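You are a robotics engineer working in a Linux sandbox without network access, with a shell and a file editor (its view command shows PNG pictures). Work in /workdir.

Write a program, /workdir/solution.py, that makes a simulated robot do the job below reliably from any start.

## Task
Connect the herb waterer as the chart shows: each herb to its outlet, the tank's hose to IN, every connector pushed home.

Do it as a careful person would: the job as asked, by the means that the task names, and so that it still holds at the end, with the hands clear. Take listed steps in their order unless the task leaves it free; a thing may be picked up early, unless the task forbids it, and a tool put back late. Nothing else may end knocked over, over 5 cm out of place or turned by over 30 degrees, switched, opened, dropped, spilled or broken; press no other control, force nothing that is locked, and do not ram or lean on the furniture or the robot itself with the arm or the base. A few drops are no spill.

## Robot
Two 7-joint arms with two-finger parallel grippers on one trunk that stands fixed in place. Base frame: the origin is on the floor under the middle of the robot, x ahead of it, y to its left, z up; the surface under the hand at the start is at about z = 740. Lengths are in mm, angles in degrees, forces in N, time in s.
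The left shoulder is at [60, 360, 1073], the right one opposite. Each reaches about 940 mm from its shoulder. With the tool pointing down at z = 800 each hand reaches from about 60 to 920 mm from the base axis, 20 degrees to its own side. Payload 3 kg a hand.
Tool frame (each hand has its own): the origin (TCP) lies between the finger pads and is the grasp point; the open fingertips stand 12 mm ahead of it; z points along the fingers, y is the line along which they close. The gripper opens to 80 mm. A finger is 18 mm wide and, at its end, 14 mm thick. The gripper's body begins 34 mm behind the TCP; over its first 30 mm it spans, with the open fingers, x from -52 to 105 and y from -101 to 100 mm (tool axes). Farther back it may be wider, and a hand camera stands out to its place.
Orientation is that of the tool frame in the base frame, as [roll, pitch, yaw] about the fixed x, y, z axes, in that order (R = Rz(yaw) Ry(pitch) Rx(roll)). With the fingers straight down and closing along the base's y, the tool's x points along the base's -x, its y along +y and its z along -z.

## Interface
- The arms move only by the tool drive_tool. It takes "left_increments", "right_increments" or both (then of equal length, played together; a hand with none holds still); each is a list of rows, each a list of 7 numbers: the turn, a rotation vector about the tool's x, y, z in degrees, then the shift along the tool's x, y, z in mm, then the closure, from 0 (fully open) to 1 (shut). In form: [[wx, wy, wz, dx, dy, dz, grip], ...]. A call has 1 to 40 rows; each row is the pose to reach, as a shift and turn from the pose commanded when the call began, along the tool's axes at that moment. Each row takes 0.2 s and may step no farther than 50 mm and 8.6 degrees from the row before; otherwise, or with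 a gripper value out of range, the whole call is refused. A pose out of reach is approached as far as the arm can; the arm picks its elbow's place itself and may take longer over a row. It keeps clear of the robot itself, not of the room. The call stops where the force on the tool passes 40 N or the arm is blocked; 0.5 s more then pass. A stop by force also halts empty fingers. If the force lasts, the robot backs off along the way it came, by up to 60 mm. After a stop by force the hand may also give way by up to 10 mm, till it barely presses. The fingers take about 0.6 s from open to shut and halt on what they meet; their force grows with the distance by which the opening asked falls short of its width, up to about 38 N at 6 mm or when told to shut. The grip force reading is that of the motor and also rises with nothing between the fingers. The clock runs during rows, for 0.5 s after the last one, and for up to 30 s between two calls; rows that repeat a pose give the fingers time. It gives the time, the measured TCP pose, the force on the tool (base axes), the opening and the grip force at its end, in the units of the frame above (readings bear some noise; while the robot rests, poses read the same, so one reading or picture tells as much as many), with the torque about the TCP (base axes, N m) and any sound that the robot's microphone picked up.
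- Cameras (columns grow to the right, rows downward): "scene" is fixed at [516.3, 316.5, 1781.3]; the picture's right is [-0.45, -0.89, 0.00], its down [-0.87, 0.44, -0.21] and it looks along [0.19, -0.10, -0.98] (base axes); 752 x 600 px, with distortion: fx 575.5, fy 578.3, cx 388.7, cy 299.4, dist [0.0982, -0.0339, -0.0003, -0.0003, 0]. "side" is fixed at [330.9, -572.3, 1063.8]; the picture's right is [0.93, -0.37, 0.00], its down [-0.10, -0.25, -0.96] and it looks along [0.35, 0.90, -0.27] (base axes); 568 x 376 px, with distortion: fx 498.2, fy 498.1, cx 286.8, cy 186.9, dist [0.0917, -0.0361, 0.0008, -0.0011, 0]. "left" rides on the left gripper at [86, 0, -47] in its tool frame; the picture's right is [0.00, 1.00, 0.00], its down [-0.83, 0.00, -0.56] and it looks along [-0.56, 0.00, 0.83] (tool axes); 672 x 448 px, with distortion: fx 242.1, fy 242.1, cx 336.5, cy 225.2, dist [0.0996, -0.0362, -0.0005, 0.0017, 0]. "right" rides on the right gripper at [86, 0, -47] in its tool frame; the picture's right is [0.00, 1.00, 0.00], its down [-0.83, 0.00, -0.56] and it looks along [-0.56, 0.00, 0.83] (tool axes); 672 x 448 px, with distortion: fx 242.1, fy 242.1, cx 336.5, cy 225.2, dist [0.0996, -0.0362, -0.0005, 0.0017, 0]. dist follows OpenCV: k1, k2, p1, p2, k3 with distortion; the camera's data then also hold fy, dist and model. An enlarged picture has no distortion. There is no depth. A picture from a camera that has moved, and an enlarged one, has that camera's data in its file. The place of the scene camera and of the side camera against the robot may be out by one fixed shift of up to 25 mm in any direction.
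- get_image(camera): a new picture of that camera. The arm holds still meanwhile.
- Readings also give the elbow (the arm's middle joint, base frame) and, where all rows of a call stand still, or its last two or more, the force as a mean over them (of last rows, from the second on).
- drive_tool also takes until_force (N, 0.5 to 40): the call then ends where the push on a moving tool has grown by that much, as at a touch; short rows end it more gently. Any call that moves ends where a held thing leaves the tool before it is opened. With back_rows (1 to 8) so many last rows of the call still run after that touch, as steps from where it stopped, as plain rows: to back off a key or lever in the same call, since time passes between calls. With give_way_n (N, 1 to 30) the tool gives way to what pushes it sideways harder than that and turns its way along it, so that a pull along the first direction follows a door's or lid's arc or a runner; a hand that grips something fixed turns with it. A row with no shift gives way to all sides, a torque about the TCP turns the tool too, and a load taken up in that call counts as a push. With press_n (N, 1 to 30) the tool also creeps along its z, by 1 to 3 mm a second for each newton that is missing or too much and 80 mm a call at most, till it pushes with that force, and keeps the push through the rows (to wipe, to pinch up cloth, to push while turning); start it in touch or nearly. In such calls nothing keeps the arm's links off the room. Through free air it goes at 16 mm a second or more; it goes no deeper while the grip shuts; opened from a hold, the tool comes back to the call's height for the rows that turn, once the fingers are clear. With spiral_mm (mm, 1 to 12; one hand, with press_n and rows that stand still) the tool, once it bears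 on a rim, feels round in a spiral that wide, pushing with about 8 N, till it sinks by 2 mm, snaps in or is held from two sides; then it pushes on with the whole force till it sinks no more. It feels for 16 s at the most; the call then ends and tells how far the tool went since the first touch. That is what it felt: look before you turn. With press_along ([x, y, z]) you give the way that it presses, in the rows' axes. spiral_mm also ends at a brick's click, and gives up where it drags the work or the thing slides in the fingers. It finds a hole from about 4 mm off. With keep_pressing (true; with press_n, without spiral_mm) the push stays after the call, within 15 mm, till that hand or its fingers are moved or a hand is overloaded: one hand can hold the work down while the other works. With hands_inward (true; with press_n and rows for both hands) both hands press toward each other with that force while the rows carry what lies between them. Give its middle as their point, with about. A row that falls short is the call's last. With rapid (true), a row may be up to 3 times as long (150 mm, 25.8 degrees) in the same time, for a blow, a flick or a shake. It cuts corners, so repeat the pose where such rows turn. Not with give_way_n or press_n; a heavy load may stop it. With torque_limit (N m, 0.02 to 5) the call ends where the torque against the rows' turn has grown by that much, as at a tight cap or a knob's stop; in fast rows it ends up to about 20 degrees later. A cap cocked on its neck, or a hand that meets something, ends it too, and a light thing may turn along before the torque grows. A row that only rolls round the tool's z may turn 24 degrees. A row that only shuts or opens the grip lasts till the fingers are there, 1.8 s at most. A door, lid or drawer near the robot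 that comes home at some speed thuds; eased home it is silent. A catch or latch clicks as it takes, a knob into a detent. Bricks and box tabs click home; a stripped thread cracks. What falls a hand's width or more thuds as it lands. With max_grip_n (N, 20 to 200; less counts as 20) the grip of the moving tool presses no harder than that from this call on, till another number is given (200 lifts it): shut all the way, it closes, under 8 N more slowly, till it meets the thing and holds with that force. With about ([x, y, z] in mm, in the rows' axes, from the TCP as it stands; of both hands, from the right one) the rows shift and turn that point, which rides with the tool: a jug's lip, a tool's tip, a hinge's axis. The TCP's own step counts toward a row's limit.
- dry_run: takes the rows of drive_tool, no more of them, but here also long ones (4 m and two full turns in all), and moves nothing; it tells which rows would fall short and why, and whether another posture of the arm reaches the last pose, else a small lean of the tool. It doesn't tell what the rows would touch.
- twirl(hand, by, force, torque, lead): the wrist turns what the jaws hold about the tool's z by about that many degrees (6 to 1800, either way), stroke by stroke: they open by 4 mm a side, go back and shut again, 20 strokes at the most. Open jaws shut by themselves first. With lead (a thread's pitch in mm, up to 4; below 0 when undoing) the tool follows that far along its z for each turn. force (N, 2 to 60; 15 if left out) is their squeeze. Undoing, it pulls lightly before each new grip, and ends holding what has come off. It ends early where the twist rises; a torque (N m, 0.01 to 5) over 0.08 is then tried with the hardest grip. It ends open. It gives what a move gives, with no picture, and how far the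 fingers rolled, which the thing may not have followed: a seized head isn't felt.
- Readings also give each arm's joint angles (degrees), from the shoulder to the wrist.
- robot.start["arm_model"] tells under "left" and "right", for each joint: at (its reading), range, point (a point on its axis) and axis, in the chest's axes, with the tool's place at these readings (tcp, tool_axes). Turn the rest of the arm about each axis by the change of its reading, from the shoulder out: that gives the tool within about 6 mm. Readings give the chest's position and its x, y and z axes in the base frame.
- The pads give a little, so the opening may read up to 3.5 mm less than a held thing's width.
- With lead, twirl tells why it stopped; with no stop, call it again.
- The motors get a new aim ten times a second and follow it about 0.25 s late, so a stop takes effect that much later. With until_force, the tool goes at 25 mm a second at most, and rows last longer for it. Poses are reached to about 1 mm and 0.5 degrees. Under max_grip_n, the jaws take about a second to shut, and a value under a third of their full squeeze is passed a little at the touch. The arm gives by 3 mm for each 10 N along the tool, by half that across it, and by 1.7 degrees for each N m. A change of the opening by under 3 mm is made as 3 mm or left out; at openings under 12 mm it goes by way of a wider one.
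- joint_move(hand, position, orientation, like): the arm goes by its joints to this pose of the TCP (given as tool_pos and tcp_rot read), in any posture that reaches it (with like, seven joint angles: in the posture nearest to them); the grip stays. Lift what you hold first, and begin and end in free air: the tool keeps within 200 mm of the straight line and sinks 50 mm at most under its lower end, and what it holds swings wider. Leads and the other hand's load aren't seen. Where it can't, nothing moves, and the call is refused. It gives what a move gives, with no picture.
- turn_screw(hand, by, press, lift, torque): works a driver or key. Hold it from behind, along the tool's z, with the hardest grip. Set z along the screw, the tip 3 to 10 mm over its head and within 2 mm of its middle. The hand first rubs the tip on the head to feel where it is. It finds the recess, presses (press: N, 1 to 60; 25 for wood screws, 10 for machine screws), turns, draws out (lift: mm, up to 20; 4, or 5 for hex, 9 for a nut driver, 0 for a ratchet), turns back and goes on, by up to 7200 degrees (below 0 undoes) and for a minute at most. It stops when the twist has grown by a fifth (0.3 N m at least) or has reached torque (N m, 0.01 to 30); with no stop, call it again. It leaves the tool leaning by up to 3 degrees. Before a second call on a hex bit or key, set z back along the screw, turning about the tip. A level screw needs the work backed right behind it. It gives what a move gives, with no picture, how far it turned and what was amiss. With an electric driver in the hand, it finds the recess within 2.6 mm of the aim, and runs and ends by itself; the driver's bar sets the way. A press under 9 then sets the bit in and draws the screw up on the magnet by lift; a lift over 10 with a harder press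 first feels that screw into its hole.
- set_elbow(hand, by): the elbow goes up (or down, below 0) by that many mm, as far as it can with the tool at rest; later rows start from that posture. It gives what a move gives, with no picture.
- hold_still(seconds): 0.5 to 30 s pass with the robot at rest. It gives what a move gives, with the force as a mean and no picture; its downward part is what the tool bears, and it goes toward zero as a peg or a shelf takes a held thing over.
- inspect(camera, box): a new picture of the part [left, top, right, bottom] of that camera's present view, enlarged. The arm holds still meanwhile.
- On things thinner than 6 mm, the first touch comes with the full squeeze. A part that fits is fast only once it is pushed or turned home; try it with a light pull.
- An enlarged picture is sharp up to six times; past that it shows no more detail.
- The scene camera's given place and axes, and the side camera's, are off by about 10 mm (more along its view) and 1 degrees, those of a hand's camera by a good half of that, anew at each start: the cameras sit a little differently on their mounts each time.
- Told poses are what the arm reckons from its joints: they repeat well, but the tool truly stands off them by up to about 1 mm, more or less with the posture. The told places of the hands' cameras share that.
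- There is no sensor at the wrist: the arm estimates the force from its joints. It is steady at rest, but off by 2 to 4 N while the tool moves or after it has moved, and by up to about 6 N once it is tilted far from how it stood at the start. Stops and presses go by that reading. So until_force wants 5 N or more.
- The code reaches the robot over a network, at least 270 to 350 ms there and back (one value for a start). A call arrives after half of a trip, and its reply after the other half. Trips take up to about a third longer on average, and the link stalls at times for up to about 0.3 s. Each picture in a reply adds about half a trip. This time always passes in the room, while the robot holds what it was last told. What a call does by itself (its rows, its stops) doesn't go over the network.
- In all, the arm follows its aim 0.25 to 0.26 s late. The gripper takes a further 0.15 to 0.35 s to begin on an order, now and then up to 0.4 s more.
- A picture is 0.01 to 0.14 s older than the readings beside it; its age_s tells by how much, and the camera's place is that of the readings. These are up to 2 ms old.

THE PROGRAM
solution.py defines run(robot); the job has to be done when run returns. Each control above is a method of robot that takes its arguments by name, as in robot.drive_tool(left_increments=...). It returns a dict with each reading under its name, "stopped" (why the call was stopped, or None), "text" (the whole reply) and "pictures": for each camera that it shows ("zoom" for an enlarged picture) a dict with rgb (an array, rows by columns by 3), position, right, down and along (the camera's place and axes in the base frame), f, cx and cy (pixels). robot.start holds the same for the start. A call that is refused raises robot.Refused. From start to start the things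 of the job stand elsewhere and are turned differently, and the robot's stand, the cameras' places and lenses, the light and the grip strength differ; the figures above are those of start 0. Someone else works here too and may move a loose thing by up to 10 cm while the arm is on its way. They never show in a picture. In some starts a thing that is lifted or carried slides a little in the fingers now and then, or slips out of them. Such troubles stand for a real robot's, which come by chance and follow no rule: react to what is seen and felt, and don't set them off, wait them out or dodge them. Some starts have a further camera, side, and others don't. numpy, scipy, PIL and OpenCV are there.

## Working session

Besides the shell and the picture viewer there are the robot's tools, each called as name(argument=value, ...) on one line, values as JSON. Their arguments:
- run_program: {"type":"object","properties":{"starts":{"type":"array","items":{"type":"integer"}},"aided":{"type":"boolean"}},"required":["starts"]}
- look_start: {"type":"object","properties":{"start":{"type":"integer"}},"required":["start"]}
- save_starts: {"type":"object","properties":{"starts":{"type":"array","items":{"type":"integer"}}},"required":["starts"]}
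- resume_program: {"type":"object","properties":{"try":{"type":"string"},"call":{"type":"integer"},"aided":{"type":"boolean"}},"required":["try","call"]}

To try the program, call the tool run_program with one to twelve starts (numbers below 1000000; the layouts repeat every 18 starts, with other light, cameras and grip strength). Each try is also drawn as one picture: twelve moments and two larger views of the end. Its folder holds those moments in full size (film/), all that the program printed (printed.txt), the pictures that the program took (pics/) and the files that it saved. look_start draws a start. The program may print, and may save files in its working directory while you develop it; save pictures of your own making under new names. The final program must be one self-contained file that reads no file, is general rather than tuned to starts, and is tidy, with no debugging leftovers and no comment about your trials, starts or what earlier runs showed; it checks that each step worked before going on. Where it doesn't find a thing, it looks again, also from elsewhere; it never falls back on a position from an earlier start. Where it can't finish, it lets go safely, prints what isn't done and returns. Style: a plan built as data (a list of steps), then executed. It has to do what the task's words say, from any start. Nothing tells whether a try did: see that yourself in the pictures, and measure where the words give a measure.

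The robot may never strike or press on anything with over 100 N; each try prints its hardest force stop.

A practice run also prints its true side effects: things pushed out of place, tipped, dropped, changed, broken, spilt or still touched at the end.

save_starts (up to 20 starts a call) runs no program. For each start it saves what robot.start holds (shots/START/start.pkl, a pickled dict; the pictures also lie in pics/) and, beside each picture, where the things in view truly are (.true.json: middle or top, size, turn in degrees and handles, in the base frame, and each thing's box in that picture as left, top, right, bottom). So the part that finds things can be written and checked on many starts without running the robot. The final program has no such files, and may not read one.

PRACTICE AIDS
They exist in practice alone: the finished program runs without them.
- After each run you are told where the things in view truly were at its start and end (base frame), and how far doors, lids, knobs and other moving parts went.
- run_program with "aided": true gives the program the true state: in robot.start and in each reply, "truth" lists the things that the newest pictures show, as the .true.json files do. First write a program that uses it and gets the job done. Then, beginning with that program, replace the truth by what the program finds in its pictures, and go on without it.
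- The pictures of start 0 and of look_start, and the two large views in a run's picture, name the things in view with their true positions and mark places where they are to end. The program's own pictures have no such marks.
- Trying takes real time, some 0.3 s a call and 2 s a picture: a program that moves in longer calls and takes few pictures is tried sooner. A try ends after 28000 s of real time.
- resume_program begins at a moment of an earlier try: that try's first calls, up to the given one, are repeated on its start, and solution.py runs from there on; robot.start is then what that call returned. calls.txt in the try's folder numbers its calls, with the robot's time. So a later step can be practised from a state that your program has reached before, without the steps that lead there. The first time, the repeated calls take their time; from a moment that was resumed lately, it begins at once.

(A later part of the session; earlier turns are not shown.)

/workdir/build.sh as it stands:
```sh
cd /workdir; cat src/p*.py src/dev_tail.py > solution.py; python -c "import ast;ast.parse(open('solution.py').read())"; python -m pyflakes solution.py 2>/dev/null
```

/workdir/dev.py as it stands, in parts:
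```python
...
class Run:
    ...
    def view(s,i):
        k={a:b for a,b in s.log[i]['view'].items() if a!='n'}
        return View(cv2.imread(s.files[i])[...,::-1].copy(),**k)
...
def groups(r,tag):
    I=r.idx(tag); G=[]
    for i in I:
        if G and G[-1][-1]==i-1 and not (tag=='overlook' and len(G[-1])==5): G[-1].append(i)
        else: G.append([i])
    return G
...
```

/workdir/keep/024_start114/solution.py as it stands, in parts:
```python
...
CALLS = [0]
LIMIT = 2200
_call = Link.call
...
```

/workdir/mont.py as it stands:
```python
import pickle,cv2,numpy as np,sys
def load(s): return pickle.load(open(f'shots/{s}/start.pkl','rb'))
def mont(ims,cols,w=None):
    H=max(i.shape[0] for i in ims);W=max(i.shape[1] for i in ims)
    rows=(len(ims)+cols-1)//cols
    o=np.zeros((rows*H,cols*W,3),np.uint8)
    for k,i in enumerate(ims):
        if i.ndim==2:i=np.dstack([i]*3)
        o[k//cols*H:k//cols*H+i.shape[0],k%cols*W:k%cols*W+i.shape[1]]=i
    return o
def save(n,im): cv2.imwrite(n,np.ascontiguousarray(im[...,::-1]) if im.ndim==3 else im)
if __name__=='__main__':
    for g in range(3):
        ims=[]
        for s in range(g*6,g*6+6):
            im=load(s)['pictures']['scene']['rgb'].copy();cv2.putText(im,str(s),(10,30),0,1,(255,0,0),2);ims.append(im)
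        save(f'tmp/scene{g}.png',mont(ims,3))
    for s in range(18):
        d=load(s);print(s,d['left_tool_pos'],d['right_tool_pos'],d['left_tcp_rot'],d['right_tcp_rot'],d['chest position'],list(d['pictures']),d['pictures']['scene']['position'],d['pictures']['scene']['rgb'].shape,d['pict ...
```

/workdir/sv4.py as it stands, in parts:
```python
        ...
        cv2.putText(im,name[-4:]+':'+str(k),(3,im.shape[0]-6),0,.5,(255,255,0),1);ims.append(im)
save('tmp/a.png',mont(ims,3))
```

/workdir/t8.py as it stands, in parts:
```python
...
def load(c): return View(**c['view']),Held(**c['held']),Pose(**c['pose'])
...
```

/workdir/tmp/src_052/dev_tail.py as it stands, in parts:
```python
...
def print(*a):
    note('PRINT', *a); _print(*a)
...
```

run_program(starts=[1008,1009,1010,1011,1012,1013,1014,1015,1016,1017,1018,1019])

```text
start 1008: the program ran to its end; ended at 970 s after 473 calls; force stops 0; side effects: none; picture: runs/052_start1008/film.png
truly, at the start (base frame, mm): black tube middle [531.0, 295.0, 743.0]; green connector middle [526.0, 591.0, 748.0], turned 169.0 degrees; green connector middle [536.0, -2.0, 748.0], turned 177.0 degrees; black tube middle [590.0, 303.0, 745.0]; green connector middle [616.0, 595.0, 748.0], turned -1.0 degrees; green connector middle [576.0, 9.0, 748.0], turned -158.0 degrees; black tube middle [601.0, 196.0, 743.0]; green connector middle [662.0, 485.0, 748.0], turned 122.0 degrees; green connector middle [571.0, -98.0, 748.0], turned 154.0 degrees; black tube middle [641.0, 144.0, 743.0]; green connector middle [668.0, 439.0, 748.0], turned 160.0 degrees; green connector middle [614.0, -152.0, 748.0], turned 170.0 degrees; black tube middle [673.0, 249.0, 743.0]; green connector middle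 [707.0, 544.0, 748.0], turned 153.0 degrees; green connector middle [642.0, -47.0, 748.0], turned 163.0 degrees; blue hose middle [717.0, -43.0, 745.0]
truly, at the end (base frame, mm): black tube middle [618.0, 109.0, 758.0]; green connector middle [768.0, 185.0, 780.0], turned -47.0 degrees; green connector middle [768.0, 15.0, 780.0], turned -170.0 degrees; black tube middle [644.0, 297.0, 757.0]; green connector middle [768.0, 485.0, 780.0], turned 16.0 degrees; green connector middle [768.0, 147.0, 780.0], turned -96.0 degrees; black tube middle [628.0, 292.0, 759.0]; green connector middle [768.0, 385.0, 780.0], turned -53.0 degrees; green connector middle [767.0, 299.0, 780.0], turned 153.0 degrees; black tube middle [637.0, 91.0, 755.0]; green connector middle [767.0, 261.0, 780.0], turned -33.0 degrees; green connector middle [768.0, -85.0, 780.0], turned 147.0 degrees; black tube middle [639.0, 402.0, 757.0]; green connector middle [768.0, 585.0, 780.0], turned -6.0 degrees; green connector middle [767.0, 224.0, 780.0], turned 174.0 degrees; blue hose middle [686.0, -57.0, 753.0]
All connectors are home.

start 1009: the program ran to its end; ended at 1085 s after 539 calls; force stops 0; side effects: none; picture: runs/052_start1009/film.png
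truly, at the start (base frame, mm): black tube middle [446.0, 61.0, 743.0]; green connector middle [464.0, 357.0, 748.0], turned 152.0 degrees; green connector middle [428.0, -235.0, 748.0], turned 168.0 degrees; black tube middle [470.0, 293.0, 744.0]; green connector middle [479.0, 589.0, 748.0], turned 160.0 degrees; green connector middle [418.0, 2.0, 748.0], turned -106.0 degrees; black tube middle [503.0, 90.0, 744.0]; green connector middle [499.0, 386.0, 748.0], turned 171.0 degrees; green connector middle [504.0, -206.0, 748.0], turned 165.0 degrees; black tube middle [498.0, 150.0, 743.0]; green connector middle [545.0, 442.0, 748.0], turned 161.0 degrees; green connector middle [474.0, -144.0, 748.0], turned 168.0 degrees; black tube middle [579.0, 90.0, 743.0]; green connector middle [599.0, 386.0, 748.0], turned 164.0 degrees; green connector middle [560.0, -206.0, 748.0], turned 172.0 degrees; blue hose middle [609.0, -146.0, 745.0]
truly, at the end (base frame, mm): black tube middle [558.0, 157.0, 761.0]; green connector middle [668.0, 285.0, 780.0], turned 63.0 degrees; green connector middle [668.0, 199.0, 780.0], turned -166.0 degrees; black tube middle [556.0, 177.0, 760.0]; green connector middle [668.0, 385.0, 780.0], turned -14.0 degrees; green connector middle [668.0, 47.0, 780.0], turned -133.0 degrees; black tube middle [545.0, 287.0, 759.0]; green connector middle [668.0, 485.0, 780.0], turned -22.0 degrees; green connector middle [668.0, 124.0, 780.0], turned -99.0 degrees; black tube middle [536.0, 55.0, 758.0]; green connector middle [668.0, 86.0, 780.0], turned -7.0 degrees; green connector middle [668.0, -85.0, 780.0], turned 167.0 degrees; black tube middle [539.0, -16.0, 754.0]; green connector middle [668.0, 162.0, 780.0], turned 42.0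 degrees; green connector middle [668.0, -185.0, 780.0], turned 133.0 degrees; blue hose middle [585.0, -158.0, 752.0]
All connectors are home.

start 1010: the program ran to its end; ended at 2371 s after 1197 calls; force stops 3, the hardest at 40 N; side effects: none; picture: runs/052_start1010/film.png
truly, at the start (base frame, mm): black tube middle [428.0, 185.0, 743.0]; green connector middle [424.0, 481.0, 748.0], turned 169.0 degrees; green connector middle [432.0, -112.0, 748.0], turned 176.0 degrees; black tube middle [477.0, 204.0, 743.0]; green connector middle [478.0, 501.0, 748.0], turned 168.0 degrees; green connector middle [476.0, -93.0, 748.0], turned 175.0 degrees; black tube middle [526.0, 146.0, 743.0]; green connector middle [513.0, 442.0, 748.0], turned 158.0 degrees; green connector middle [540.0, -151.0, 748.0], turned 160.0 degrees; black tube middle [558.0, 305.0, 743.0]; green connector middle [573.0, 602.0, 748.0], turned 151.0 degrees; green connector middle [546.0, 9.0, 748.0], turned 172.0 degrees; black tube middle [593.0, 166.0, 743.0]; green connector middle [637.0, 456.0, 748.0], turned 133.0 degrees; green connector middle [593.0, -130.0, 748.0], turned 171.0 degrees; blue hose middle [612.0, -94.0, 745.0]
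truly, at the end (base frame, mm): black tube middle [539.0, 266.0, 757.0]; green connector middle [668.0, 448.0, 780.0], turned -25.0 degrees; green connector middle [668.0, 92.0, 780.0], turned -169.0 degrees; black tube middle [515.0, 298.0, 757.0]; green connector middle [668.0, 349.0, 780.0], turned 39.0 degrees; green connector middle [668.0, 243.0, 780.0], turned 163.0 degrees; black tube middle [471.0, 4.0, 751.0]; green connector middle [551.0, 150.0, 749.0], turned -158.0 degrees; green connector middle [668.0, -36.0, 780.0], turned 178.0 degrees; black tube middle [530.0, 343.0, 749.0]; green connector middle [668.0, 548.0, 780.0], turned -1.0 degrees; green connector middle [519.0, 55.0, 748.0], turned -178.0 degrees; black tube middle [536.0, 33.0, 756.0]; green connector middle [668.0, 205.0, 781.0], turned 177.0 degrees; green connector middle [668.0, -136.0, 780.0], turned -180.0 degrees; blue hose middle [579.0, -110.0, 752.0]
not as it was seen
pot 5 to outlet 2 (from the left): the connector is not as it was seen
pot 5 to outlet 2 (from the left): the connector is not as it was seen
pot 2 to outlet 5 (from the left): the connector is not as it was seen
pot 1 to outlet 3 (from the left): the connector is not as it was seen
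pot 1 to outlet 3 (from the left): the connector is not as it was seen
pot 1 to outlet 3 (from the left): the connector is not as it was seen
pot 1 to outlet 3 (from the left): the connector is not as it was seen
pot 4 to outlet 4 (from the left): the connector is not as it was seen
pot 4 to outlet 4 (from the left): the connector is not as it was seen
pot 4 to outlet 4 (from the left): the connector is not as it was seen
pot 4 to outlet 4 (from the left): the connector is not as it was seen
pot 3 to outlet 1 (from the left): the connector is not as it was seen
pot 3 to outlet 1 (from the left): the connector is not as it was seen
pot 3 to outlet 1 (from the left): the connector is not as it was seen
pot 3 to outlet 1 (from the left): the connector is not as it was seen
pot 1 to outlet 3 (from the left): the connector is not as it was seen
pot 1 to outlet 3 (from the left): the connector is not as it was seen
pot 1 to outlet 3 (from the left): the connector is not as it was seen
pot 1 to outlet 3 (from the left): the connector is not as it was seen
pot 3 to outlet 1 (from the left): the connector is not as it was seen
pot 1 to outlet 3 (from the left): the connector is not as it was seen
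pot 1 to outlet 3 (from the left): the connector is not as it was seen
pot 4 to outlet 4 (from the left): the connector is not as it was seen
pot 4 to outlet 4 (from the left): the connector has slipped in the fingers
pot 4 to outlet 4 (from the left): the connector is not as it was seen
pot 4 to outlet 4 (from the left): the connector is not as it was seen
pot 1 to outlet 3 (from the left): the connector is not as it was seen
pot 1 to outlet 3 (from the left): the connector is not as it was seen
pot 1 to outlet 3 (from the left): the connector is not as it was seen
pot 1 to outlet 3 (from the left): the connector is not as it was seen
pot 4 to outlet 4 (from the left): the connector is not as it was seen
pot 4 to outlet 4 (from the left): the tube is caught
pot 4 to outlet 4 (from the left): the connector is not as it was seen
pot 4 to outlet 4 (from the left): the connector is not as it was seen
Not done: pot 1 to outlet 3 (from the left); pot 4 to outlet 4 (from the left)

start 1011: the program ran to its end; ended at 1235 s after 591 calls; force stops 0; side effects: none; picture: runs/052_start1011/film.png
truly, at the start (base frame, mm): black tube middle [436.0, 13.0, 743.0]; green connector middle [437.0, 310.0, 748.0], turned 168.0 degrees; green connector middle [434.0, -283.0, 748.0], turned 175.0 degrees; black tube middle [466.0, 93.0, 743.0]; green connector middle [444.0, 389.0, 748.0], turned 172.0 degrees; green connector middle [488.0, -203.0, 748.0], turned 180.0 degrees; black tube middle [525.0, -70.0, 743.0]; green connector middle [502.0, 226.0, 748.0], turned 145.0 degrees; green connector middle [554.0, -366.0, 748.0], turned 166.0 degrees; black tube middle [533.0, 90.0, 743.0]; green connector middle [505.0, 385.0, 748.0], turned 164.0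 degrees; green connector middle [554.0, -207.0, 748.0], turned 179.0 degrees; black tube middle [614.0, 82.0, 743.0]; green connector middle [626.0, 378.0, 748.0], turned 158.0 degrees; green connector middle [601.0, -215.0, 748.0], turned 103.0 degrees; blue hose middle [601.0, -236.0, 746.0]
truly, at the end (base frame, mm): black tube middle [517.0, -102.0, 757.0]; green connector middle [668.0, -16.0, 780.0], turned 68.0 degrees; green connector middle [667.0, -185.0, 780.0], turned 84.0 degrees; black tube middle [516.0, 144.0, 758.0]; green connector middle [668.0, 185.0, 780.0], turned 89.0 degrees; green connector middle [668.0, 99.0, 780.0], turned 90.0 degrees; black tube middle [536.0, -112.0, 757.0]; green connector middle [668.0, 60.0, 780.0], turned -52.0 degrees; green connector middle [667.0, -285.0, 780.0], turned 143.0 degrees; black tube middle [535.0, 117.0, 757.0]; green connector middle [668.0, 285.0, 780.0], turned 12.0 degrees; green connector middle [668.0, -54.0, 780.0], turned -98.0 degrees; black tube middle [541.0, 205.0, 755.0]; green connector middle [668.0, 385.0, 780.0], turned 21.0 degrees; green connector middle [668.0, 22.0, 780.0], turned 172.0 degrees; blue hose middle [583.0, -254.0, 753.0]
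pot 2 to outlet 5 (from the left): the fingers came down on something
All connectors are home.

start 1012: the program ran to its end; ended at 1057 s after 514 calls; force stops 1, the hardest at 40 N; side effects: none; picture: runs/052_start1012/film.png
truly, at the start (base frame, mm): black tube middle [427.0, 126.0, 743.0]; green connector middle [425.0, 423.0, 748.0], turned 169.0 degrees; green connector middle [430.0, -171.0, 748.0], turned 176.0 degrees; black tube middle [472.0, 74.0, 743.0]; green connector middle [468.0, 371.0, 748.0], turned 168.0 degrees; green connector middle [476.0, -223.0, 748.0], turned 176.0 degrees; black tube middle [542.0, 78.0, 744.0]; green connector middle [639.0, 351.0, 748.0], turned -118.0 degrees; green connector middle [522.0, -215.0, 748.0], turned 169.0 degrees; black tube middle [516.0, 158.0, 744.0]; green connector middle [500.0, 454.0, 748.0], turned 173.0 degrees; green connector middle [539.0, -136.0, 748.0], turned 42.0 degrees; black tube middle [576.0, 98.0, 743.0]; green connector middle [586.0, 395.0, 748.0], turned 173.0 degrees; green connector middle [565.0, -198.0, 748.0], turned 166.0 degrees; blue hose middle [627.0, -141.0, 745.0]
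truly, at the end (base frame, mm): black tube middle [515.0, 250.0, 760.0]; green connector middle [668.0, 298.0, 780.0], turned 6.0 degrees; green connector middle [668.0, 199.0, 780.0], turned 152.0 degrees; black tube middle [529.0, 39.0, 758.0]; green connector middle [668.0, 86.0, 780.0], turned -7.0 degrees; green connector middle [667.0, -85.0, 780.0], turned 167.0 degrees; black tube middle [568.0, 215.0, 762.0]; green connector middle [668.0, 398.0, 780.0], turned -21.0 degrees; green connector middle [668.0, 48.0, 780.0], turned -95.0 degrees; black tube middle [552.0, 291.0, 757.0]; green connector middle [668.0, 498.0, 780.0], turned -78.0 degrees; green connector middle [668.0, 124.0, 780.0], turned -91.0 degrees; black tube middle [579.0, 33.0, 765.0]; green connector middle [668.0, 162.0, 780.0], turned 30.0 degrees; green connector middle [667.0, -185.0, 780.0], turned -120.0 degrees; blue hose middle [586.0, -153.0, 752.0]
All connectors are home.

start 1013: the program ran to its end; ended at 1354 s after 641 calls; force stops 0; side effects: none; picture: runs/052_start1013/film.png
truly, at the start (base frame, mm): black tube middle [453.0, 43.0, 743.0]; green connector middle [442.0, 340.0, 748.0], turned 172.0 degrees; green connector middle [463.0, -253.0, 748.0], turned 179.0 degrees; black tube middle [475.0, 126.0, 743.0]; green connector middle [457.0, 421.0, 748.0], turned 162.0 degrees; green connector middle [540.0, -160.0, 748.0], turned -68.0 degrees; black tube middle [514.0, 49.0, 743.0]; green connector middle [503.0, 346.0, 748.0], turned 155.0 degrees; green connector middle [525.0, -247.0, 748.0], turned 175.0 degrees; black tube middle [595.0, 134.0, 743.0]; green connector middle [616.0, 427.0, 748.0], turned 0.0 degrees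; green connector middle [602.0, -159.0, 748.0], turned -173.0 degrees; black tube middle [609.0, 200.0, 745.0]; green connector middle [605.0, 497.0, 748.0], turned -1.0 degrees; green connector middle [602.0, -96.0, 748.0], turned 177.0 degrees; blue hose middle [633.0, -189.0, 745.0]
truly, at the end (base frame, mm): black tube middle [540.0, 7.0, 759.0]; green connector middle [668.0, 36.0, 780.0], turned -6.0 degrees; green connector middle [667.0, -135.0, 780.0], turned 149.0 degrees; black tube middle [549.0, 270.0, 759.0]; green connector middle [668.0, 435.0, 780.0], turned -46.0 degrees; green connector middle [668.0, 74.0, 780.0], turned -96.0 degrees; black tube middle [547.0, -34.0, 757.0]; green connector middle [667.0, 112.0, 780.0], turned 16.0 degrees; green connector middle [667.0, -235.0, 780.0], turned 131.0 degrees; black tube middle [535.0, 166.0, 755.0]; green connector middle [668.0, 335.0, 780.0], turned 21.0 degrees; green connector middle [668.0, -2.0, 780.0], turned 162.0 degrees; black tube middle [520.0, 186.0, 760.0]; green connector middle [668.0, 235.0, 780.0], turned -89.0 degrees; green connector middle [668.0, 149.0, 780.0], turned -89.0 degrees; blue hose middle [591.0, -205.0, 752.0]
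All connectors are home.

start 1014: the program ran to its end; ended at 1414 s after 668 calls; force stops 3, the hardest at 40 N; side effects: none; picture: runs/052_start1014/film.png
truly, at the start (base frame, mm): black tube middle [425.0, 253.0, 743.0]; green connector middle [427.0, 550.0, 748.0], turned 168.0 degrees; green connector middle [423.0, -44.0, 748.0], turned 175.0 degrees; black tube middle [507.0, 299.0, 744.0]; green connector middle [503.0, 595.0, 748.0], turned 138.0 degrees; green connector middle [475.0, 10.0, 748.0], turned -112.0 degrees; black tube middle [491.0, 202.0, 743.0]; green connector middle [463.0, 495.0, 748.0], turned 164.0 degrees; green connector middle [526.0, -90.0, 748.0], turned 170.0 degrees; black tube middle [555.0, 298.0, 743.0]; green connector middle [567.0, 594.0, 748.0], turned 156.0 degrees; green connector middle [543.0, 1.0, 748.0], turned 170.0 degrees; black tube middle [602.0, 189.0, 743.0]; green connector middle [628.0, 485.0, 748.0], turned 163.0 degrees; green connector middle [576.0, -106.0, 748.0], turned 171.0 degrees; blue hose middle [619.0, -35.0, 745.0]
truly, at the end (base frame, mm): black tube middle [523.0, 309.0, 758.0]; green connector middle [668.0, 394.0, 780.0], turned 48.0 degrees; green connector middle [667.0, 301.0, 780.0], turned 95.0 degrees; black tube middle [536.0, 323.0, 759.0]; green connector middle [668.0, 494.0, 780.0], turned -27.0 degrees; green connector middle [668.0, 149.0, 780.0], turned -116.0 degrees; black tube middle [517.0, 99.0, 758.0]; green connector middle [668.0, 187.0, 780.0], turned -27.0 degrees; green connector middle [667.0, 15.0, 780.0], turned -171.0 degrees; black tube middle [543.0, 407.0, 755.0]; green connector middle [668.0, 594.0, 780.0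], turned 22.0 degrees; green connector middle [667.0, 225.0, 780.0], turned 167.0 degrees; black tube middle [538.0, 94.0, 755.0]; green connector middle [667.0, 263.0, 780.0], turned 7.0 degrees; green connector middle [668.0, -85.0, 780.0], turned -149.0 degrees; blue hose middle [586.0, -54.0, 752.0]
the tank's hose to IN: the connector has not stayed in its socket
All connectors are home.

start 1015: the program ran to its end; ended at 1194 s after 570 calls; force stops 0; side effects: none; picture: runs/052_start1015/film.png
truly, at the start (base frame, mm): black tube middle [439.0, -22.0, 743.0]; green connector middle [450.0, 274.0, 748.0], turned 166.0 degrees; green connector middle [428.0, -319.0, 748.0], turned 173.0 degrees; black tube middle [489.0, 147.0, 743.0]; green connector middle [484.0, 444.0, 748.0], turned 168.0 degrees; green connector middle [494.0, -149.0, 748.0], turned 176.0 degrees; black tube middle [592.0, -32.0, 744.0]; green connector middle [660.0, 256.0, 748.0], turned -107.0 degrees; green connector middle [557.0, -326.0, 748.0], turned 161.0 degrees; black tube middle [593.0, 125.0, 743.0]; green connector middle [635.0, 419.0, 748.0], turned 133.0 degrees; green connector middle [552.0, -169.0, 748.0], turned 92.0 degrees; black tube middle [599.0, 59.0, 745.0]; green connector middle [647.0, 351.0, 748.0], turned 143.0 degrees; green connector middle [507.0, -219.0, 749.0], turned -120.0 degrees; blue hose middle [612.0, -189.0, 745.0]
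truly, at the end (base frame, mm): black tube middle [531.0, -5.0, 760.0]; green connector middle [667.0, 36.0, 780.0], turned 16.0 degrees; green connector middle [667.0, -135.0, 780.0], turned 92.0 degrees; black tube middle [516.0, 197.0, 757.0]; green connector middle [668.0, 235.0, 780.0], turned 15.0 degrees; green connector middle [667.0, 150.0, 780.0], turned 158.0 degrees; black tube middle [540.0, -50.0, 757.0]; green connector middle [667.0, 112.0, 780.0], turned -90.0 degrees; green connector middle [668.0, -235.0, 780.0], turned -124.0 degrees; black tube middle [544.0, 237.0, 757.0]; green connector middle [668.0, 435.0, 780.0], turned 4.0 degrees; green connector middle [667.0, 73.0, 780.0], turned 127.0 degrees; black tube middle [542.0, 183.0, 756.0]; green connector middle [667.0, 335.0, 779.0], turned -10.0 degrees; green connector middle [668.0, -2.0, 780.0], turned -121.0 degrees; blue hose middle [584.0, -204.0, 752.0]
pot 2 to outlet 5 (from the left): the connector is not as it was seen
All connectors are home.

start 1016: the program ran to its end; ended at 1164 s after 587 calls; force stops 1, the hardest at 40 N; side effects: none; picture: runs/052_start1016/film.png
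truly, at the start (base frame, mm): black tube middle [554.0, 169.0, 743.0]; green connector middle [531.0, 464.0, 748.0], turned 171.0 degrees; green connector middle [578.0, -127.0, 748.0], turned 180.0 degrees; black tube middle [617.0, 350.0, 743.0]; green connector middle [642.0, 645.0, 748.0], turned 160.0 degrees; green connector middle [589.0, 54.0, 748.0], turned 167.0 degrees; black tube middle [624.0, 204.0, 744.0]; green connector middle [604.0, 499.0, 748.0], turned -78.0 degrees; green connector middle [628.0, -93.0, 748.0], turned 172.0 degrees; black tube middle [648.0, 266.0, 743.0]; green connector middle [651.0, 563.0, 748.0], turned 166.0 degrees; green connector middle [645.0, -31.0, 748.0], turned 175.0 degrees; black tube middle [700.0, 204.0, 743.0]; green connector middle [707.0, 501.0, 748.0], turned 168.0 degrees; green connector middle [693.0, -92.0, 748.0], turned 174.0 degrees; blue hose middle [716.0, -49.0, 745.0]
truly, at the end (base frame, mm): black tube middle [656.0, 267.0, 764.0]; green connector middle [768.0, 399.0, 780.0], turned -16.0 degrees; green connector middle [768.0, 300.0, 780.0], turned -101.0 degrees; black tube middle [649.0, 308.0, 769.0]; green connector middle [768.0, 500.0, 780.0], turned -15.0 degrees; green connector middle [768.0, 148.0, 780.0], turned 138.0 degrees; black tube middle [638.0, 157.0, 760.0]; green connector middle [768.0, 186.0, 780.0], turned -90.0 degrees; green connector middle [768.0, 15.0, 780.0], turned -159.0 degrees; black tube middle [653.0, 387.0, 756.0]; green connector middle [768.0, 599.0, 780.0], turned 0.0 degrees; green connector middle [768.0, 224.0, 780.0], turned -114.0 degrees; black tube middle [639.0, 92.0, 754.0]; green connector middle [768.0, 262.0, 780.0], turned 9.0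 degrees; green connector middle [768.0, -85.0, 780.0], turned -164.0 degrees; blue hose middle [693.0, -61.0, 752.0]
All connectors are home.

start 1017: the program ran to its end; ended at 1310 s after 644 calls; force stops 2, the hardest at 40 N; side effects: none; picture: runs/052_start1017/film.png
truly, at the start (base frame, mm): black tube middle [335.0, -6.0, 743.0]; green connector middle [339.0, 291.0, 748.0], turned 167.0 degrees; green connector middle [331.0, -303.0, 748.0], turned 175.0 degrees; black tube middle [436.0, 196.0, 743.0]; green connector middle [492.0, 485.0, 748.0], turned 176.0 degrees; green connector middle [379.0, -94.0, 748.0], turned 165.0 degrees; black tube middle [430.0, -27.0, 744.0]; green connector middle [408.0, 266.0, 748.0], turned -76.0 degrees; green connector middle [429.0, -324.0, 748.0], turned 172.0 degrees; black tube middle [465.0, 98.0, 744.0]; green connector middle [439.0, 390.0, 748.0], turned -73.0 degrees; green connector middle [464.0, -198.0, 748.0], turned -180.0 degrees; black tube middle [489.0, 26.0, 743.0]; green connector middle [492.0, 323.0, 748.0], turned 166.0 degrees; green connector middle [486.0, -270.0, 748.0], turned 175.0 degrees; blue hose middle [518.0, -243.0, 745.0]
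truly, at the end (base frame, mm): black tube middle [456.0, -27.0, 764.0]; green connector middle [568.0, -14.0, 780.0], turned 90.0 degrees; green connector middle [568.0, -185.0, 780.0], turned -175.0 degrees; black tube middle [415.0, 150.0, 759.0]; green connector middle [568.0, 194.0, 780.0], turned 3.0 degrees; green connector middle [568.0, 100.0, 780.0], turned 127.0 degrees; black tube middle [442.0, 133.0, 757.0]; green connector middle [568.0, 294.0, 780.0], turned -7.0 degrees; green connector middle [568.0, -52.0, 780.0], turned 144.0 degrees; black tube middle [444.0, 198.0, 756.0]; green connector middle [568.0, 394.0, 780.0], turned 44.0 degrees; green connector middle [567.0, 24.0, 779.0], turned -170.0 degrees; black tube middle [437.0, -108.0, 756.0]; green connector middle [568.0, 62.0, 780.0], turned -20.0 degrees; green connector middle [568.0, -285.0, 780.0], turned 148.0 degrees; blue hose middle [490.0, -257.0, 752.0]
All connectors are home.

start 1018: the program ran to its end; ended at 1090 s after 531 calls; force stops 2, the hardest at 40 N; side effects: none; picture: runs/052_start1018/film.png
truly, at the start (base frame, mm): black tube middle [442.0, 133.0, 743.0]; green connector middle [448.0, 430.0, 748.0], turned 148.0 degrees; green connector middle [437.0, -164.0, 748.0], turned 169.0 degrees; black tube middle [480.0, 289.0, 744.0]; green connector middle [466.0, 583.0, 748.0], turned 82.0 degrees; green connector middle [550.0, 6.0, 748.0], turned -151.0 degrees; black tube middle [491.0, 83.0, 743.0]; green connector middle [516.0, 377.0, 748.0], turned 172.0 degrees; green connector middle [475.0, -212.0, 748.0], turned 172.0 degrees; black tube middle [588.0, 217.0, 743.0]; green connector middle [622.0, 512.0, 748.0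], turned 151.0 degrees; green connector middle [553.0, -77.0, 748.0], turned 144.0 degrees; black tube middle [603.0, 62.0, 743.0]; green connector middle [637.0, 357.0, 748.0], turned 155.0 degrees; green connector middle [568.0, -233.0, 748.0], turned 168.0 degrees; blue hose middle [605.0, -103.0, 745.0]
truly, at the end (base frame, mm): black tube middle [517.0, 49.0, 757.0]; green connector middle [668.0, 136.0, 780.0], turned 29.0 degrees; green connector middle [668.0, -35.0, 780.0], turned 99.0 degrees; black tube middle [536.0, 266.0, 757.0]; green connector middle [668.0, 439.0, 780.0], turned -21.0 degrees; green connector middle [667.0, 98.0, 780.0], turned 171.0 degrees; black tube middle [516.0, 298.0, 758.0]; green connector middle [668.0, 339.0, 780.0], turned -79.0 degrees; green connector middle [668.0, 249.0, 780.0], turned 23.0 degrees; black tube middle [541.0, 359.0, 755.0]; green connector middle [668.0, 539.0, 780.0], turned 15.0 degrees; green connector middle [668.0, 174.0, 780.0], turned 176.0 degrees; black tube middle [542.0, 42.0, 756.0]; green connector middle [668.0, 212.0, 780.0], turned -83.0 degrees; green connector middle [668.0, -135.0, 780.0], turned -160.0 degrees; blue hose middle [589.0, -112.0, 752.0]
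pot 1 to outlet 3 (from the left): the left hand's opening of 3.6 mm shows a bad grip
pot 1 to outlet 3 (from the left): the left hand's opening of 3.4 mm shows a bad grip
All connectors are home.

start 1019: the program ran to its end; ended at 1194 s after 582 calls; force stops 4, the hardest at 40 N; side effects: none; picture: runs/052_start1019/film.png
truly, at the start (base frame, mm): black tube middle [564.0, 51.0, 743.0]; green connector middle [547.0, 347.0, 748.0], turned 166.0 degrees; green connector middle [582.0, -245.0, 748.0], turned 179.0 degrees; black tube middle [572.0, 176.0, 744.0]; green connector middle [573.0, 473.0, 748.0], turned 163.0 degrees; green connector middle [562.0, -120.0, 748.0], turned -96.0 degrees; black tube middle [608.0, -26.0, 744.0]; green connector middle [639.0, 269.0, 748.0], turned -66.0 degrees; green connector middle [588.0, -322.0, 748.0], turned 172.0 degrees; black tube middle [620.0, 160.0, 743.0]; green connector middle [612.0, 451.0, 748.0], turned 144.0 degrees; green connector middle [642.0, -129.0, 748.0], turned 159.0 degrees; black tube middle [695.0, 71.0, 743.0]; green connector middle [703.0, 367.0, 748.0], turned 166.0 degrees; green connector middle [686.0, -226.0, 748.0], turned 174.0 degrees; blue hose middle [699.0, -182.0, 745.0]
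truly, at the end (base frame, mm): black tube middle [661.0, 111.0, 763.0]; green connector middle [768.0, 245.0, 780.0], turned -51.0 degrees; green connector middle [768.0, 148.0, 780.0], turned 164.0 degrees; black tube middle [640.0, 158.0, 758.0]; green connector middle [768.0, 346.0, 780.0], turned -29.0 degrees; green connector middle [768.0, -4.0, 779.0], turned 176.0 degrees; black tube middle [622.0, -26.0, 758.0]; green connector middle [768.0, 34.0, 780.0], turned -1.0 degrees; green connector middle [768.0, -135.0, 780.0], turned 143.0 degrees; black tube middle [643.0, 256.0, 754.0]; green connector middle [767.0, 445.0, 779.0], turned 3.0 degrees; green connector middle [768.0, 72.0, 779.0], turned 162.0 degrees; black tube middle [637.0, -60.0, 755.0]; green connector middle [768.0, 110.0, 780.0], turned -12.0 degrees; green connector middle [768.0, -235.0, 780.0], turned 175.0 degrees; blue hose middle [683.0, -203.0, 753.0]
All connectors are home.
```

```bash
cd /workdir; ls runs/052_start1010 | head; ls runs/052_start1010/pics | wc -l; sort runs/052_start1010/printed.txt | uniq -c; ls runs/052_start1010/pics | grep png | sed -n 30,75p | tr '\n' ' '; cat runs/052_start1010/pics/$(ls runs/052_start1010/pics | grep zoom.json | sed -n 20p)
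```

```text
calls.txt
film
film.png
pics
printed.txt
solution.py
990
      1 Not done: pot 1 to outlet 3 (from the left); pot 4 to outlet 4 (from the left)
     14 pot 1 to outlet 3 (from the left): the connector is not as it was seen
      1 pot 2 to outlet 5 (from the left): the connector is not as it was seen
      5 pot 3 to outlet 1 (from the left): the connector is not as it was seen
      1 pot 4 to outlet 4 (from the left): the connector has slipped in the fingers
     10 pot 4 to outlet 4 (from the left): the connector is not as it was seen
      1 pot 4 to outlet 4 (from the left): the tube is caught
      5 pot 5 to outlet 2 (from the left): the connector is not as it was seen
060_zoom.png 063_left.png 064_zoom.png 065_zoom.png 066_zoom.png 067_zoom.png 081_left.png 082_zoom.png 083_zoom.png 084_zoom.png 085_zoom.png 090_zoom.png 093_zoom.png 099_right.png 1001_right.png 1002_zoom.png 1003_zoom.png 1004_zoom.png 1005_zoom.png 1008_zoom.png 100_zoom.png 1010_zoom.png 1015_right.png 1016_zoom.png 1017_zoom.png 1018_zoom.png 1019_zoom.png 101_zoom.png 1023_zoom.png 1025_zoom.png 1029_zoom.png 102_zoom.png 1033_zoom.png 1035_zoom.png 103_zoom.png 1040_zoom.png 1044_zoom.png 1048_zoom.png 1052_zoom.png 1054_left.png 1055_zoom.png 1056_zoom.png 1057_zoom.png 1058_zoom.png 1062_zoom.png 1064_zoom.png {"position": [426.5, 180.6, 1229.0], "right": [0.0033, 1.0, -0.0002], "down": [0.8975, -0.0029, 0.4409], "along": [0.4409, -0.0017, -0.8975], "f": 649.0, "cx": 502.7, "cy": 371.2, "age_s": 0.079}
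```

View /workdir/runs/052_start1010/film.png

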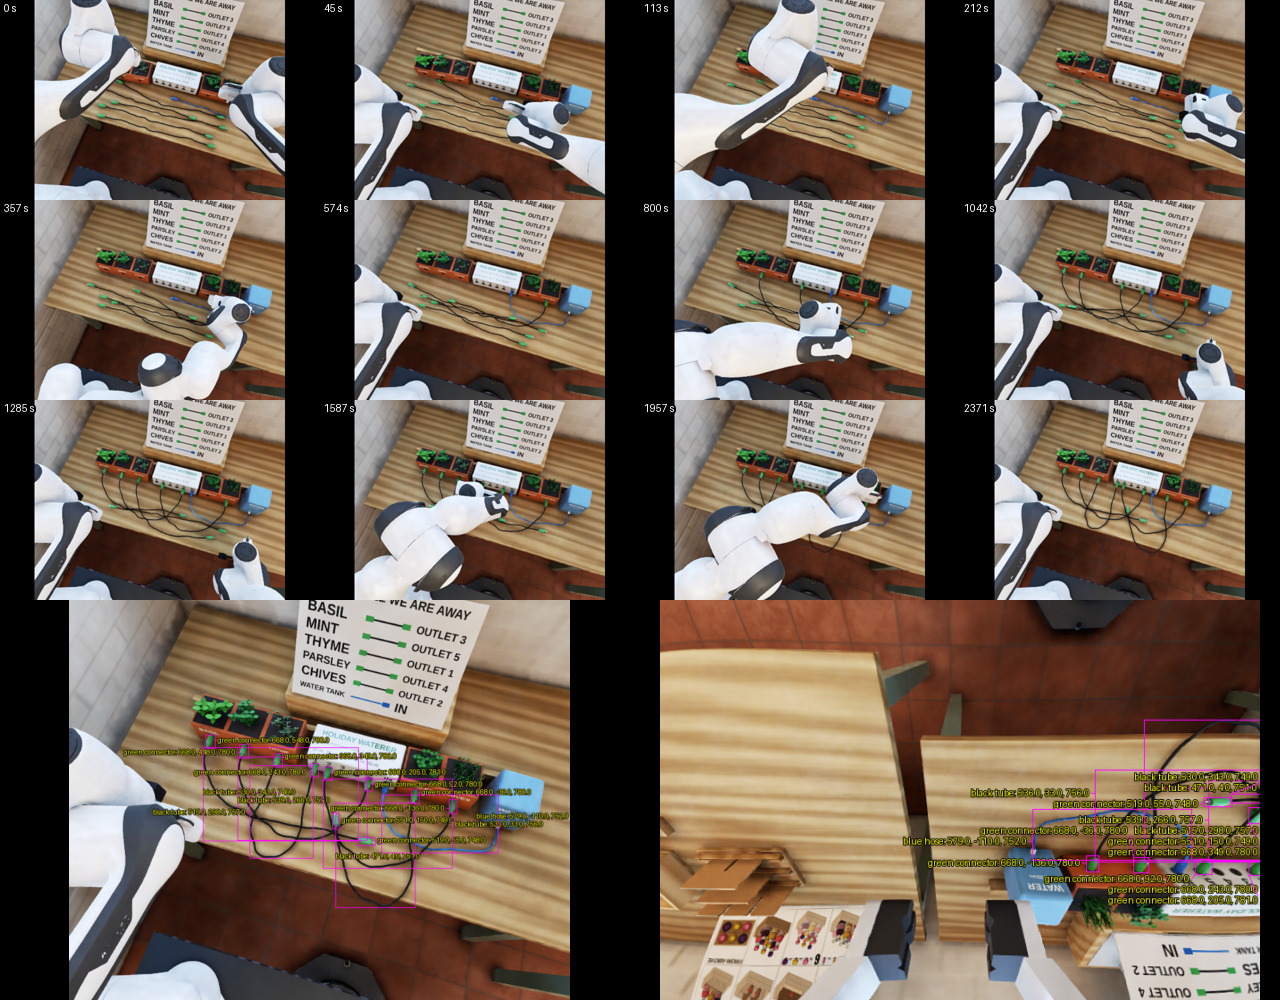

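```bash
cd /workdir && python - <<'E'
from dev import *
fs=sorted(glob.glob('runs/052_start1010/pics/*_zoom.png'),key=lambda f:int(os.path.basename(f).split('_')[0]))
import json
sel=[]
for f in fs:
    j=json.load(open(f[:-4]+'.json'))
    if 820<j['position'][2]<905 and abs(j['f']-605)<25: sel.append(f)
print(len(sel))
ims=[]
for f in sel[:24]:
    im=cv2.imread(f)[...,::-1].copy(); im=cv2.resize(im,(375,250)); cv2.putText(im,os.path.basename(f)[:4],(4,18),0,.6,(255,0,255),2); ims.append(im)
while len(ims)%4: ims.append(ims[0]*0)
save('tmp/a.png',np.vstack([np.hstack(ims[i:i+4]) for i in range(0,len(ims),4)]))
E
```

```text
0Traceback (most recent call last):
  File "<stdin>", line 13, in <module>
    return _nx.concatenate(arrs, 0, dtype=dtype, casting=casting)
           ~~~~~~~~~~~~~~~^^^^^^^^^^^^^^^^^^^^^^^^^^^^^^^^^^^^^^^
ValueError: need at least one array to concatenate
```

View /workdir/tmp/a.png

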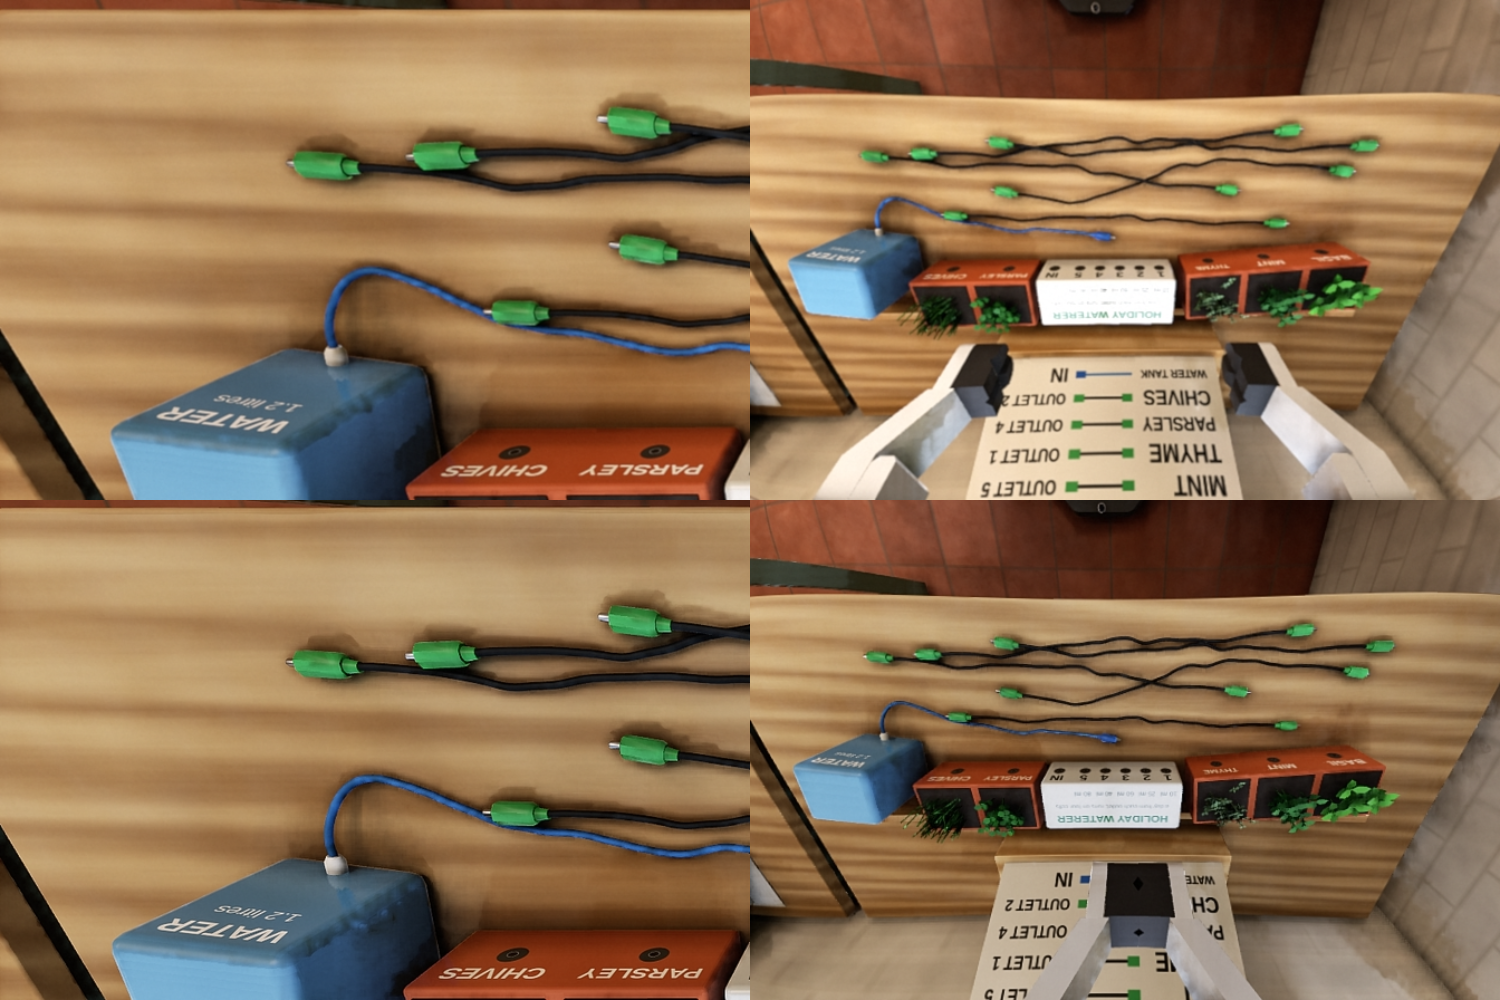

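```bash
cd /workdir && sh build.sh; sed -i 's/^LIMIT = 2200/LIMIT = 800/' solution.py; grep -n "^LIMIT" solution.py
```

```text
2174:LIMIT = 800
```

run_program(starts=[1010], aided=true)

```text
start 1010: the program ran to its end; ended at 810 s after 395 calls; force stops 1, the hardest at 40 N; side effects: none; picture: runs/053_start1010/film.png
truly, at the start (base frame, mm): black tube middle [428.0, 185.0, 743.0]; green connector middle [424.0, 481.0, 748.0], turned 169.0 degrees; green connector middle [432.0, -112.0, 748.0], turned 176.0 degrees; black tube middle [477.0, 204.0, 743.0]; green connector middle [478.0, 501.0, 748.0], turned 168.0 degrees; green connector middle [476.0, -93.0, 748.0], turned 175.0 degrees; black tube middle [526.0, 146.0, 743.0]; green connector middle [513.0, 442.0, 748.0], turned 158.0 degrees; green connector middle [540.0, -151.0, 748.0], turned 160.0 degrees; black tube middle [558.0, 305.0, 743.0]; green connector middle [573.0, 602.0, 748.0], turned 151.0 degrees; green connector middle [546.0, 9.0, 748.0], turned 172.0 degrees; black tube middle [593.0, 166.0, 743.0]; green connector middle [637.0, 456.0, 748.0], turned 133.0 degrees; green connector middle [593.0, -130.0, 748.0], turned 171.0 degrees; blue hose middle [612.0, -94.0, 745.0]
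truly, at the end (base frame, mm): black tube middle [493.0, 213.0, 746.0]; green connector middle [541.0, 504.0, 748.0], turned -91.0 degrees; green connector middle [427.0, -76.0, 748.0], turned 173.0 degrees; black tube middle [515.0, 63.0, 750.0]; green connector middle [489.0, 348.0, 748.0], turned -180.0 degrees; green connector middle [667.0, -136.0, 780.0], turned 102.0 degrees; black tube middle [530.0, 248.0, 749.0]; green connector middle [668.0, 445.0, 780.0], turned -71.0 degrees; green connector middle [522.0, -38.0, 748.0], turned -177.0 degrees; black tube middle [538.0, 306.0, 743.0]; green connector middle [572.0, 600.0, 748.0], turned 163.0 degrees; green connector middle [540.0, 10.0, 748.0], turned -175.0 degrees; black tube middle [544.0, 167.0, 743.0]; green connector middle [552.0, 464.0, 748.0], turned 84.0 degrees; green connector middle [538.0, -129.0, 748.0], turned 177.0 degrees; blue hose middle [583.0, -106.0, 753.0]
onnector is not as it was seen
pot 5 to outlet 2 (from the left): the connector is not as it was seen
pot 5 to outlet 2 (from the left): the connector is not as it was seen
pot 1 to outlet 3 (from the left): the connector is not as it was seen
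pot 5 to outlet 2 (from the left): the connector is not as it was seen
pot 5 to outlet 2 (from the left): the connector is not as it was seen
pot 2 to outlet 5 (from the left): the connector is not as it was seen
pot 2 to outlet 5 (from the left): the connector is not as it was seen
pot 2 to outlet 5 (from the left): the connector is not as it was seen
pot 2 to outlet 5 (from the left): the connector is not as it was seen
Traceback (most recent call last):
  File "solution.py", line 2232, in run
    (EXPERIMENT or _run)(robot)
    ~~~~~~~~~~~~~~~~~~~~^^^^^^^
  File "solution.py", line 2150, in run
    left_over = execute(worker, make_plan(pairs, inlet))
  File "solution.py", line 2135, in execute
    connect(worker, plan)
    ~~~~~~~^^^^^^^^^^^^^^
  File "solution.py", line 2109, in connect
    advance(worker, survey, step, connector, socket)
    ~~~~~~~^^^^^^^^^^^^^^^^^^^^^^^^^^^^^^^^^^^^^^^^^
  File "solution.py", line 2086, in advance
    home = worker.plug(grip, socket)
  File "solution.py", line 1622, in plug
    arm, lying = grip.arm, self.take(grip)
                           ~~~~~~~~~^^^^^^
  File "solution.py", line 1522, in take
    self.fly(arm, pose.shifted(95 * UP))
    ~~~~~~~~^^^^^^^^^^^^^^^^^^^^^^^^^^^^
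  File "solution.py", line 1252, in fly
    arm.swing(pose.at_height(max(pose.position[2], self.row.table + FLYING_HEIGHT)), flipped)
    ~~~~~~~~~^^^^^^^^^^^^^^^^^^^^^^^^^^^^^^^^^^^^^^^^^^^^^^^^^^^^^^^^^^^^^^^^^^^^^^^^^^^^^^^^
  File "solution.py", line 295, in swing
    self.link.call("joint_move", hand=self.name, position=(pose.position + higher * UP).tolist(),
    ~~~~~~~~~~~~~~^^^^^^^^^^^^^^^^^^^^^^^^^^^^^^^^^^^^^^^^^^^^^^^^^^^^^^^^^^^^^^^^^^^^^^^^^^^^^^^
  File "solution.py", line 2178, in _counted
    if W[0].arms[0].link.readings['clock'] > LIMIT: raise SystemError('time limit')
                                                    ^^^^^^^^^^^^^^^^^^^^^^^^^^^^^^^
SystemError: time limit
```

```bash
cd /workdir && cp final.py solution.py; grep "close\|PRINT" runs/053_start1010/events.txt | cut -c1-130 | head -50; python - <<'E'
from dev import *
r=Run('053_start1010')
G=groups(r,'take')
ims=[]
for g in G[:12]:
    for i in g[:2]:
        v=r.view(i); T=[t for t in r.log[i]['truth'] if t['name']=='green connector']
        im=cv2.resize(v.rgb,(375,250)); cv2.putText(im,f"{i} {r.log[i]['hand']}",(4,18),0,.6,(255,0,255),2); ims.append(im)
while len(ims)%4: ims.append(ims[0]*0)
save('tmp/a.png',np.vstack([np.hstack(ims[i:i+4]) for i in range(0,len(ims),4)]))
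E
```

```text
[74 p38 t133] close [258.8 290.5   8.2] 90.36 1.58 0.93 0.81
[96 p45 t181] close [ 289.5 -389.9    7.5] 269.56 24.72 0.00 0.00
[96 p45 t181] PRINT pot 5 to outlet 2 (from the left): the connector is not as it was seen
[122 p57 t241] close [ 298.6 -465.3    1.7] 266.30 15.59 0.25 0.35
[122 p57 t241] PRINT pot 5 to outlet 2 (from the left): the connector is not as it was seen
[137 p64 t272] close [ 292.1 -432.3    1.6] 258.20 19.73 0.22 0.18
[137 p64 t272] PRINT pot 5 to outlet 2 (from the left): the connector is not as it was seen
[152 p71 t301] close [ 289.3 -381.6    7.5] 264.23 15.79 0.00 0.00
[152 p71 t301] PRINT pot 5 to outlet 2 (from the left): the connector is not as it was seen
[181 p83 t363] close [ 289.4 -380.2    7.5] 88.80 0.33 0.00 0.00
[181 p83 t363] PRINT pot 1 to outlet 3 (from the left): the connector is not as it was seen
[209 p95 t426] close [134.9 -60.3   7.9] 96.31 -0.60 0.79 0.60
[240 p106 t489] close [ 203.6 -283.3    7.9] 268.93 2.38 0.91 0.76
[270 p117 t555] close [ 295.9 -464.7   10.2] 266.81 35.33 0.22 0.40
[270 p117 t555] PRINT pot 5 to outlet 2 (from the left): the connector is not as it was seen
[284 p124 t584] close [ 299.9 -458.2    4.5] 259.26 29.06 0.22 0.33
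[284 p124 t584] PRINT pot 5 to outlet 2 (from the left): the connector is not as it was seen
[311 p136 t640] close [ 298.3 -392.1    6.3] 261.71 20.27 0.26 0.25
[311 p136 t640] PRINT pot 2 to outlet 5 (from the left): the connector is not as it was seen
[325 p143 t667] close [ 293.8 -389.1    3.9] 270.03 16.06 0.28 0.31
[325 p143 t667] PRINT pot 2 to outlet 5 (from the left): the connector is not as it was seen
[340 p150 t696] close [ 294.6 -391.3    7.5] 269.65 12.25 0.00 0.00
[340 p150 t696] PRINT pot 2 to outlet 5 (from the left): the connector is not as it was seen
[355 p157 t726] close [169.8 251.2   8.4] 92.48 1.68 0.93 0.76
[385 p168 t787] close [ 289.5 -380.7    7.5] 263.20 24.20 0.00 0.00
[385 p168 t787] PRINT pot 2 to outlet 5 (from the left): the connector is not as it was seen
[396 p173 t809] PRINT Traceback (most recent call last):
```

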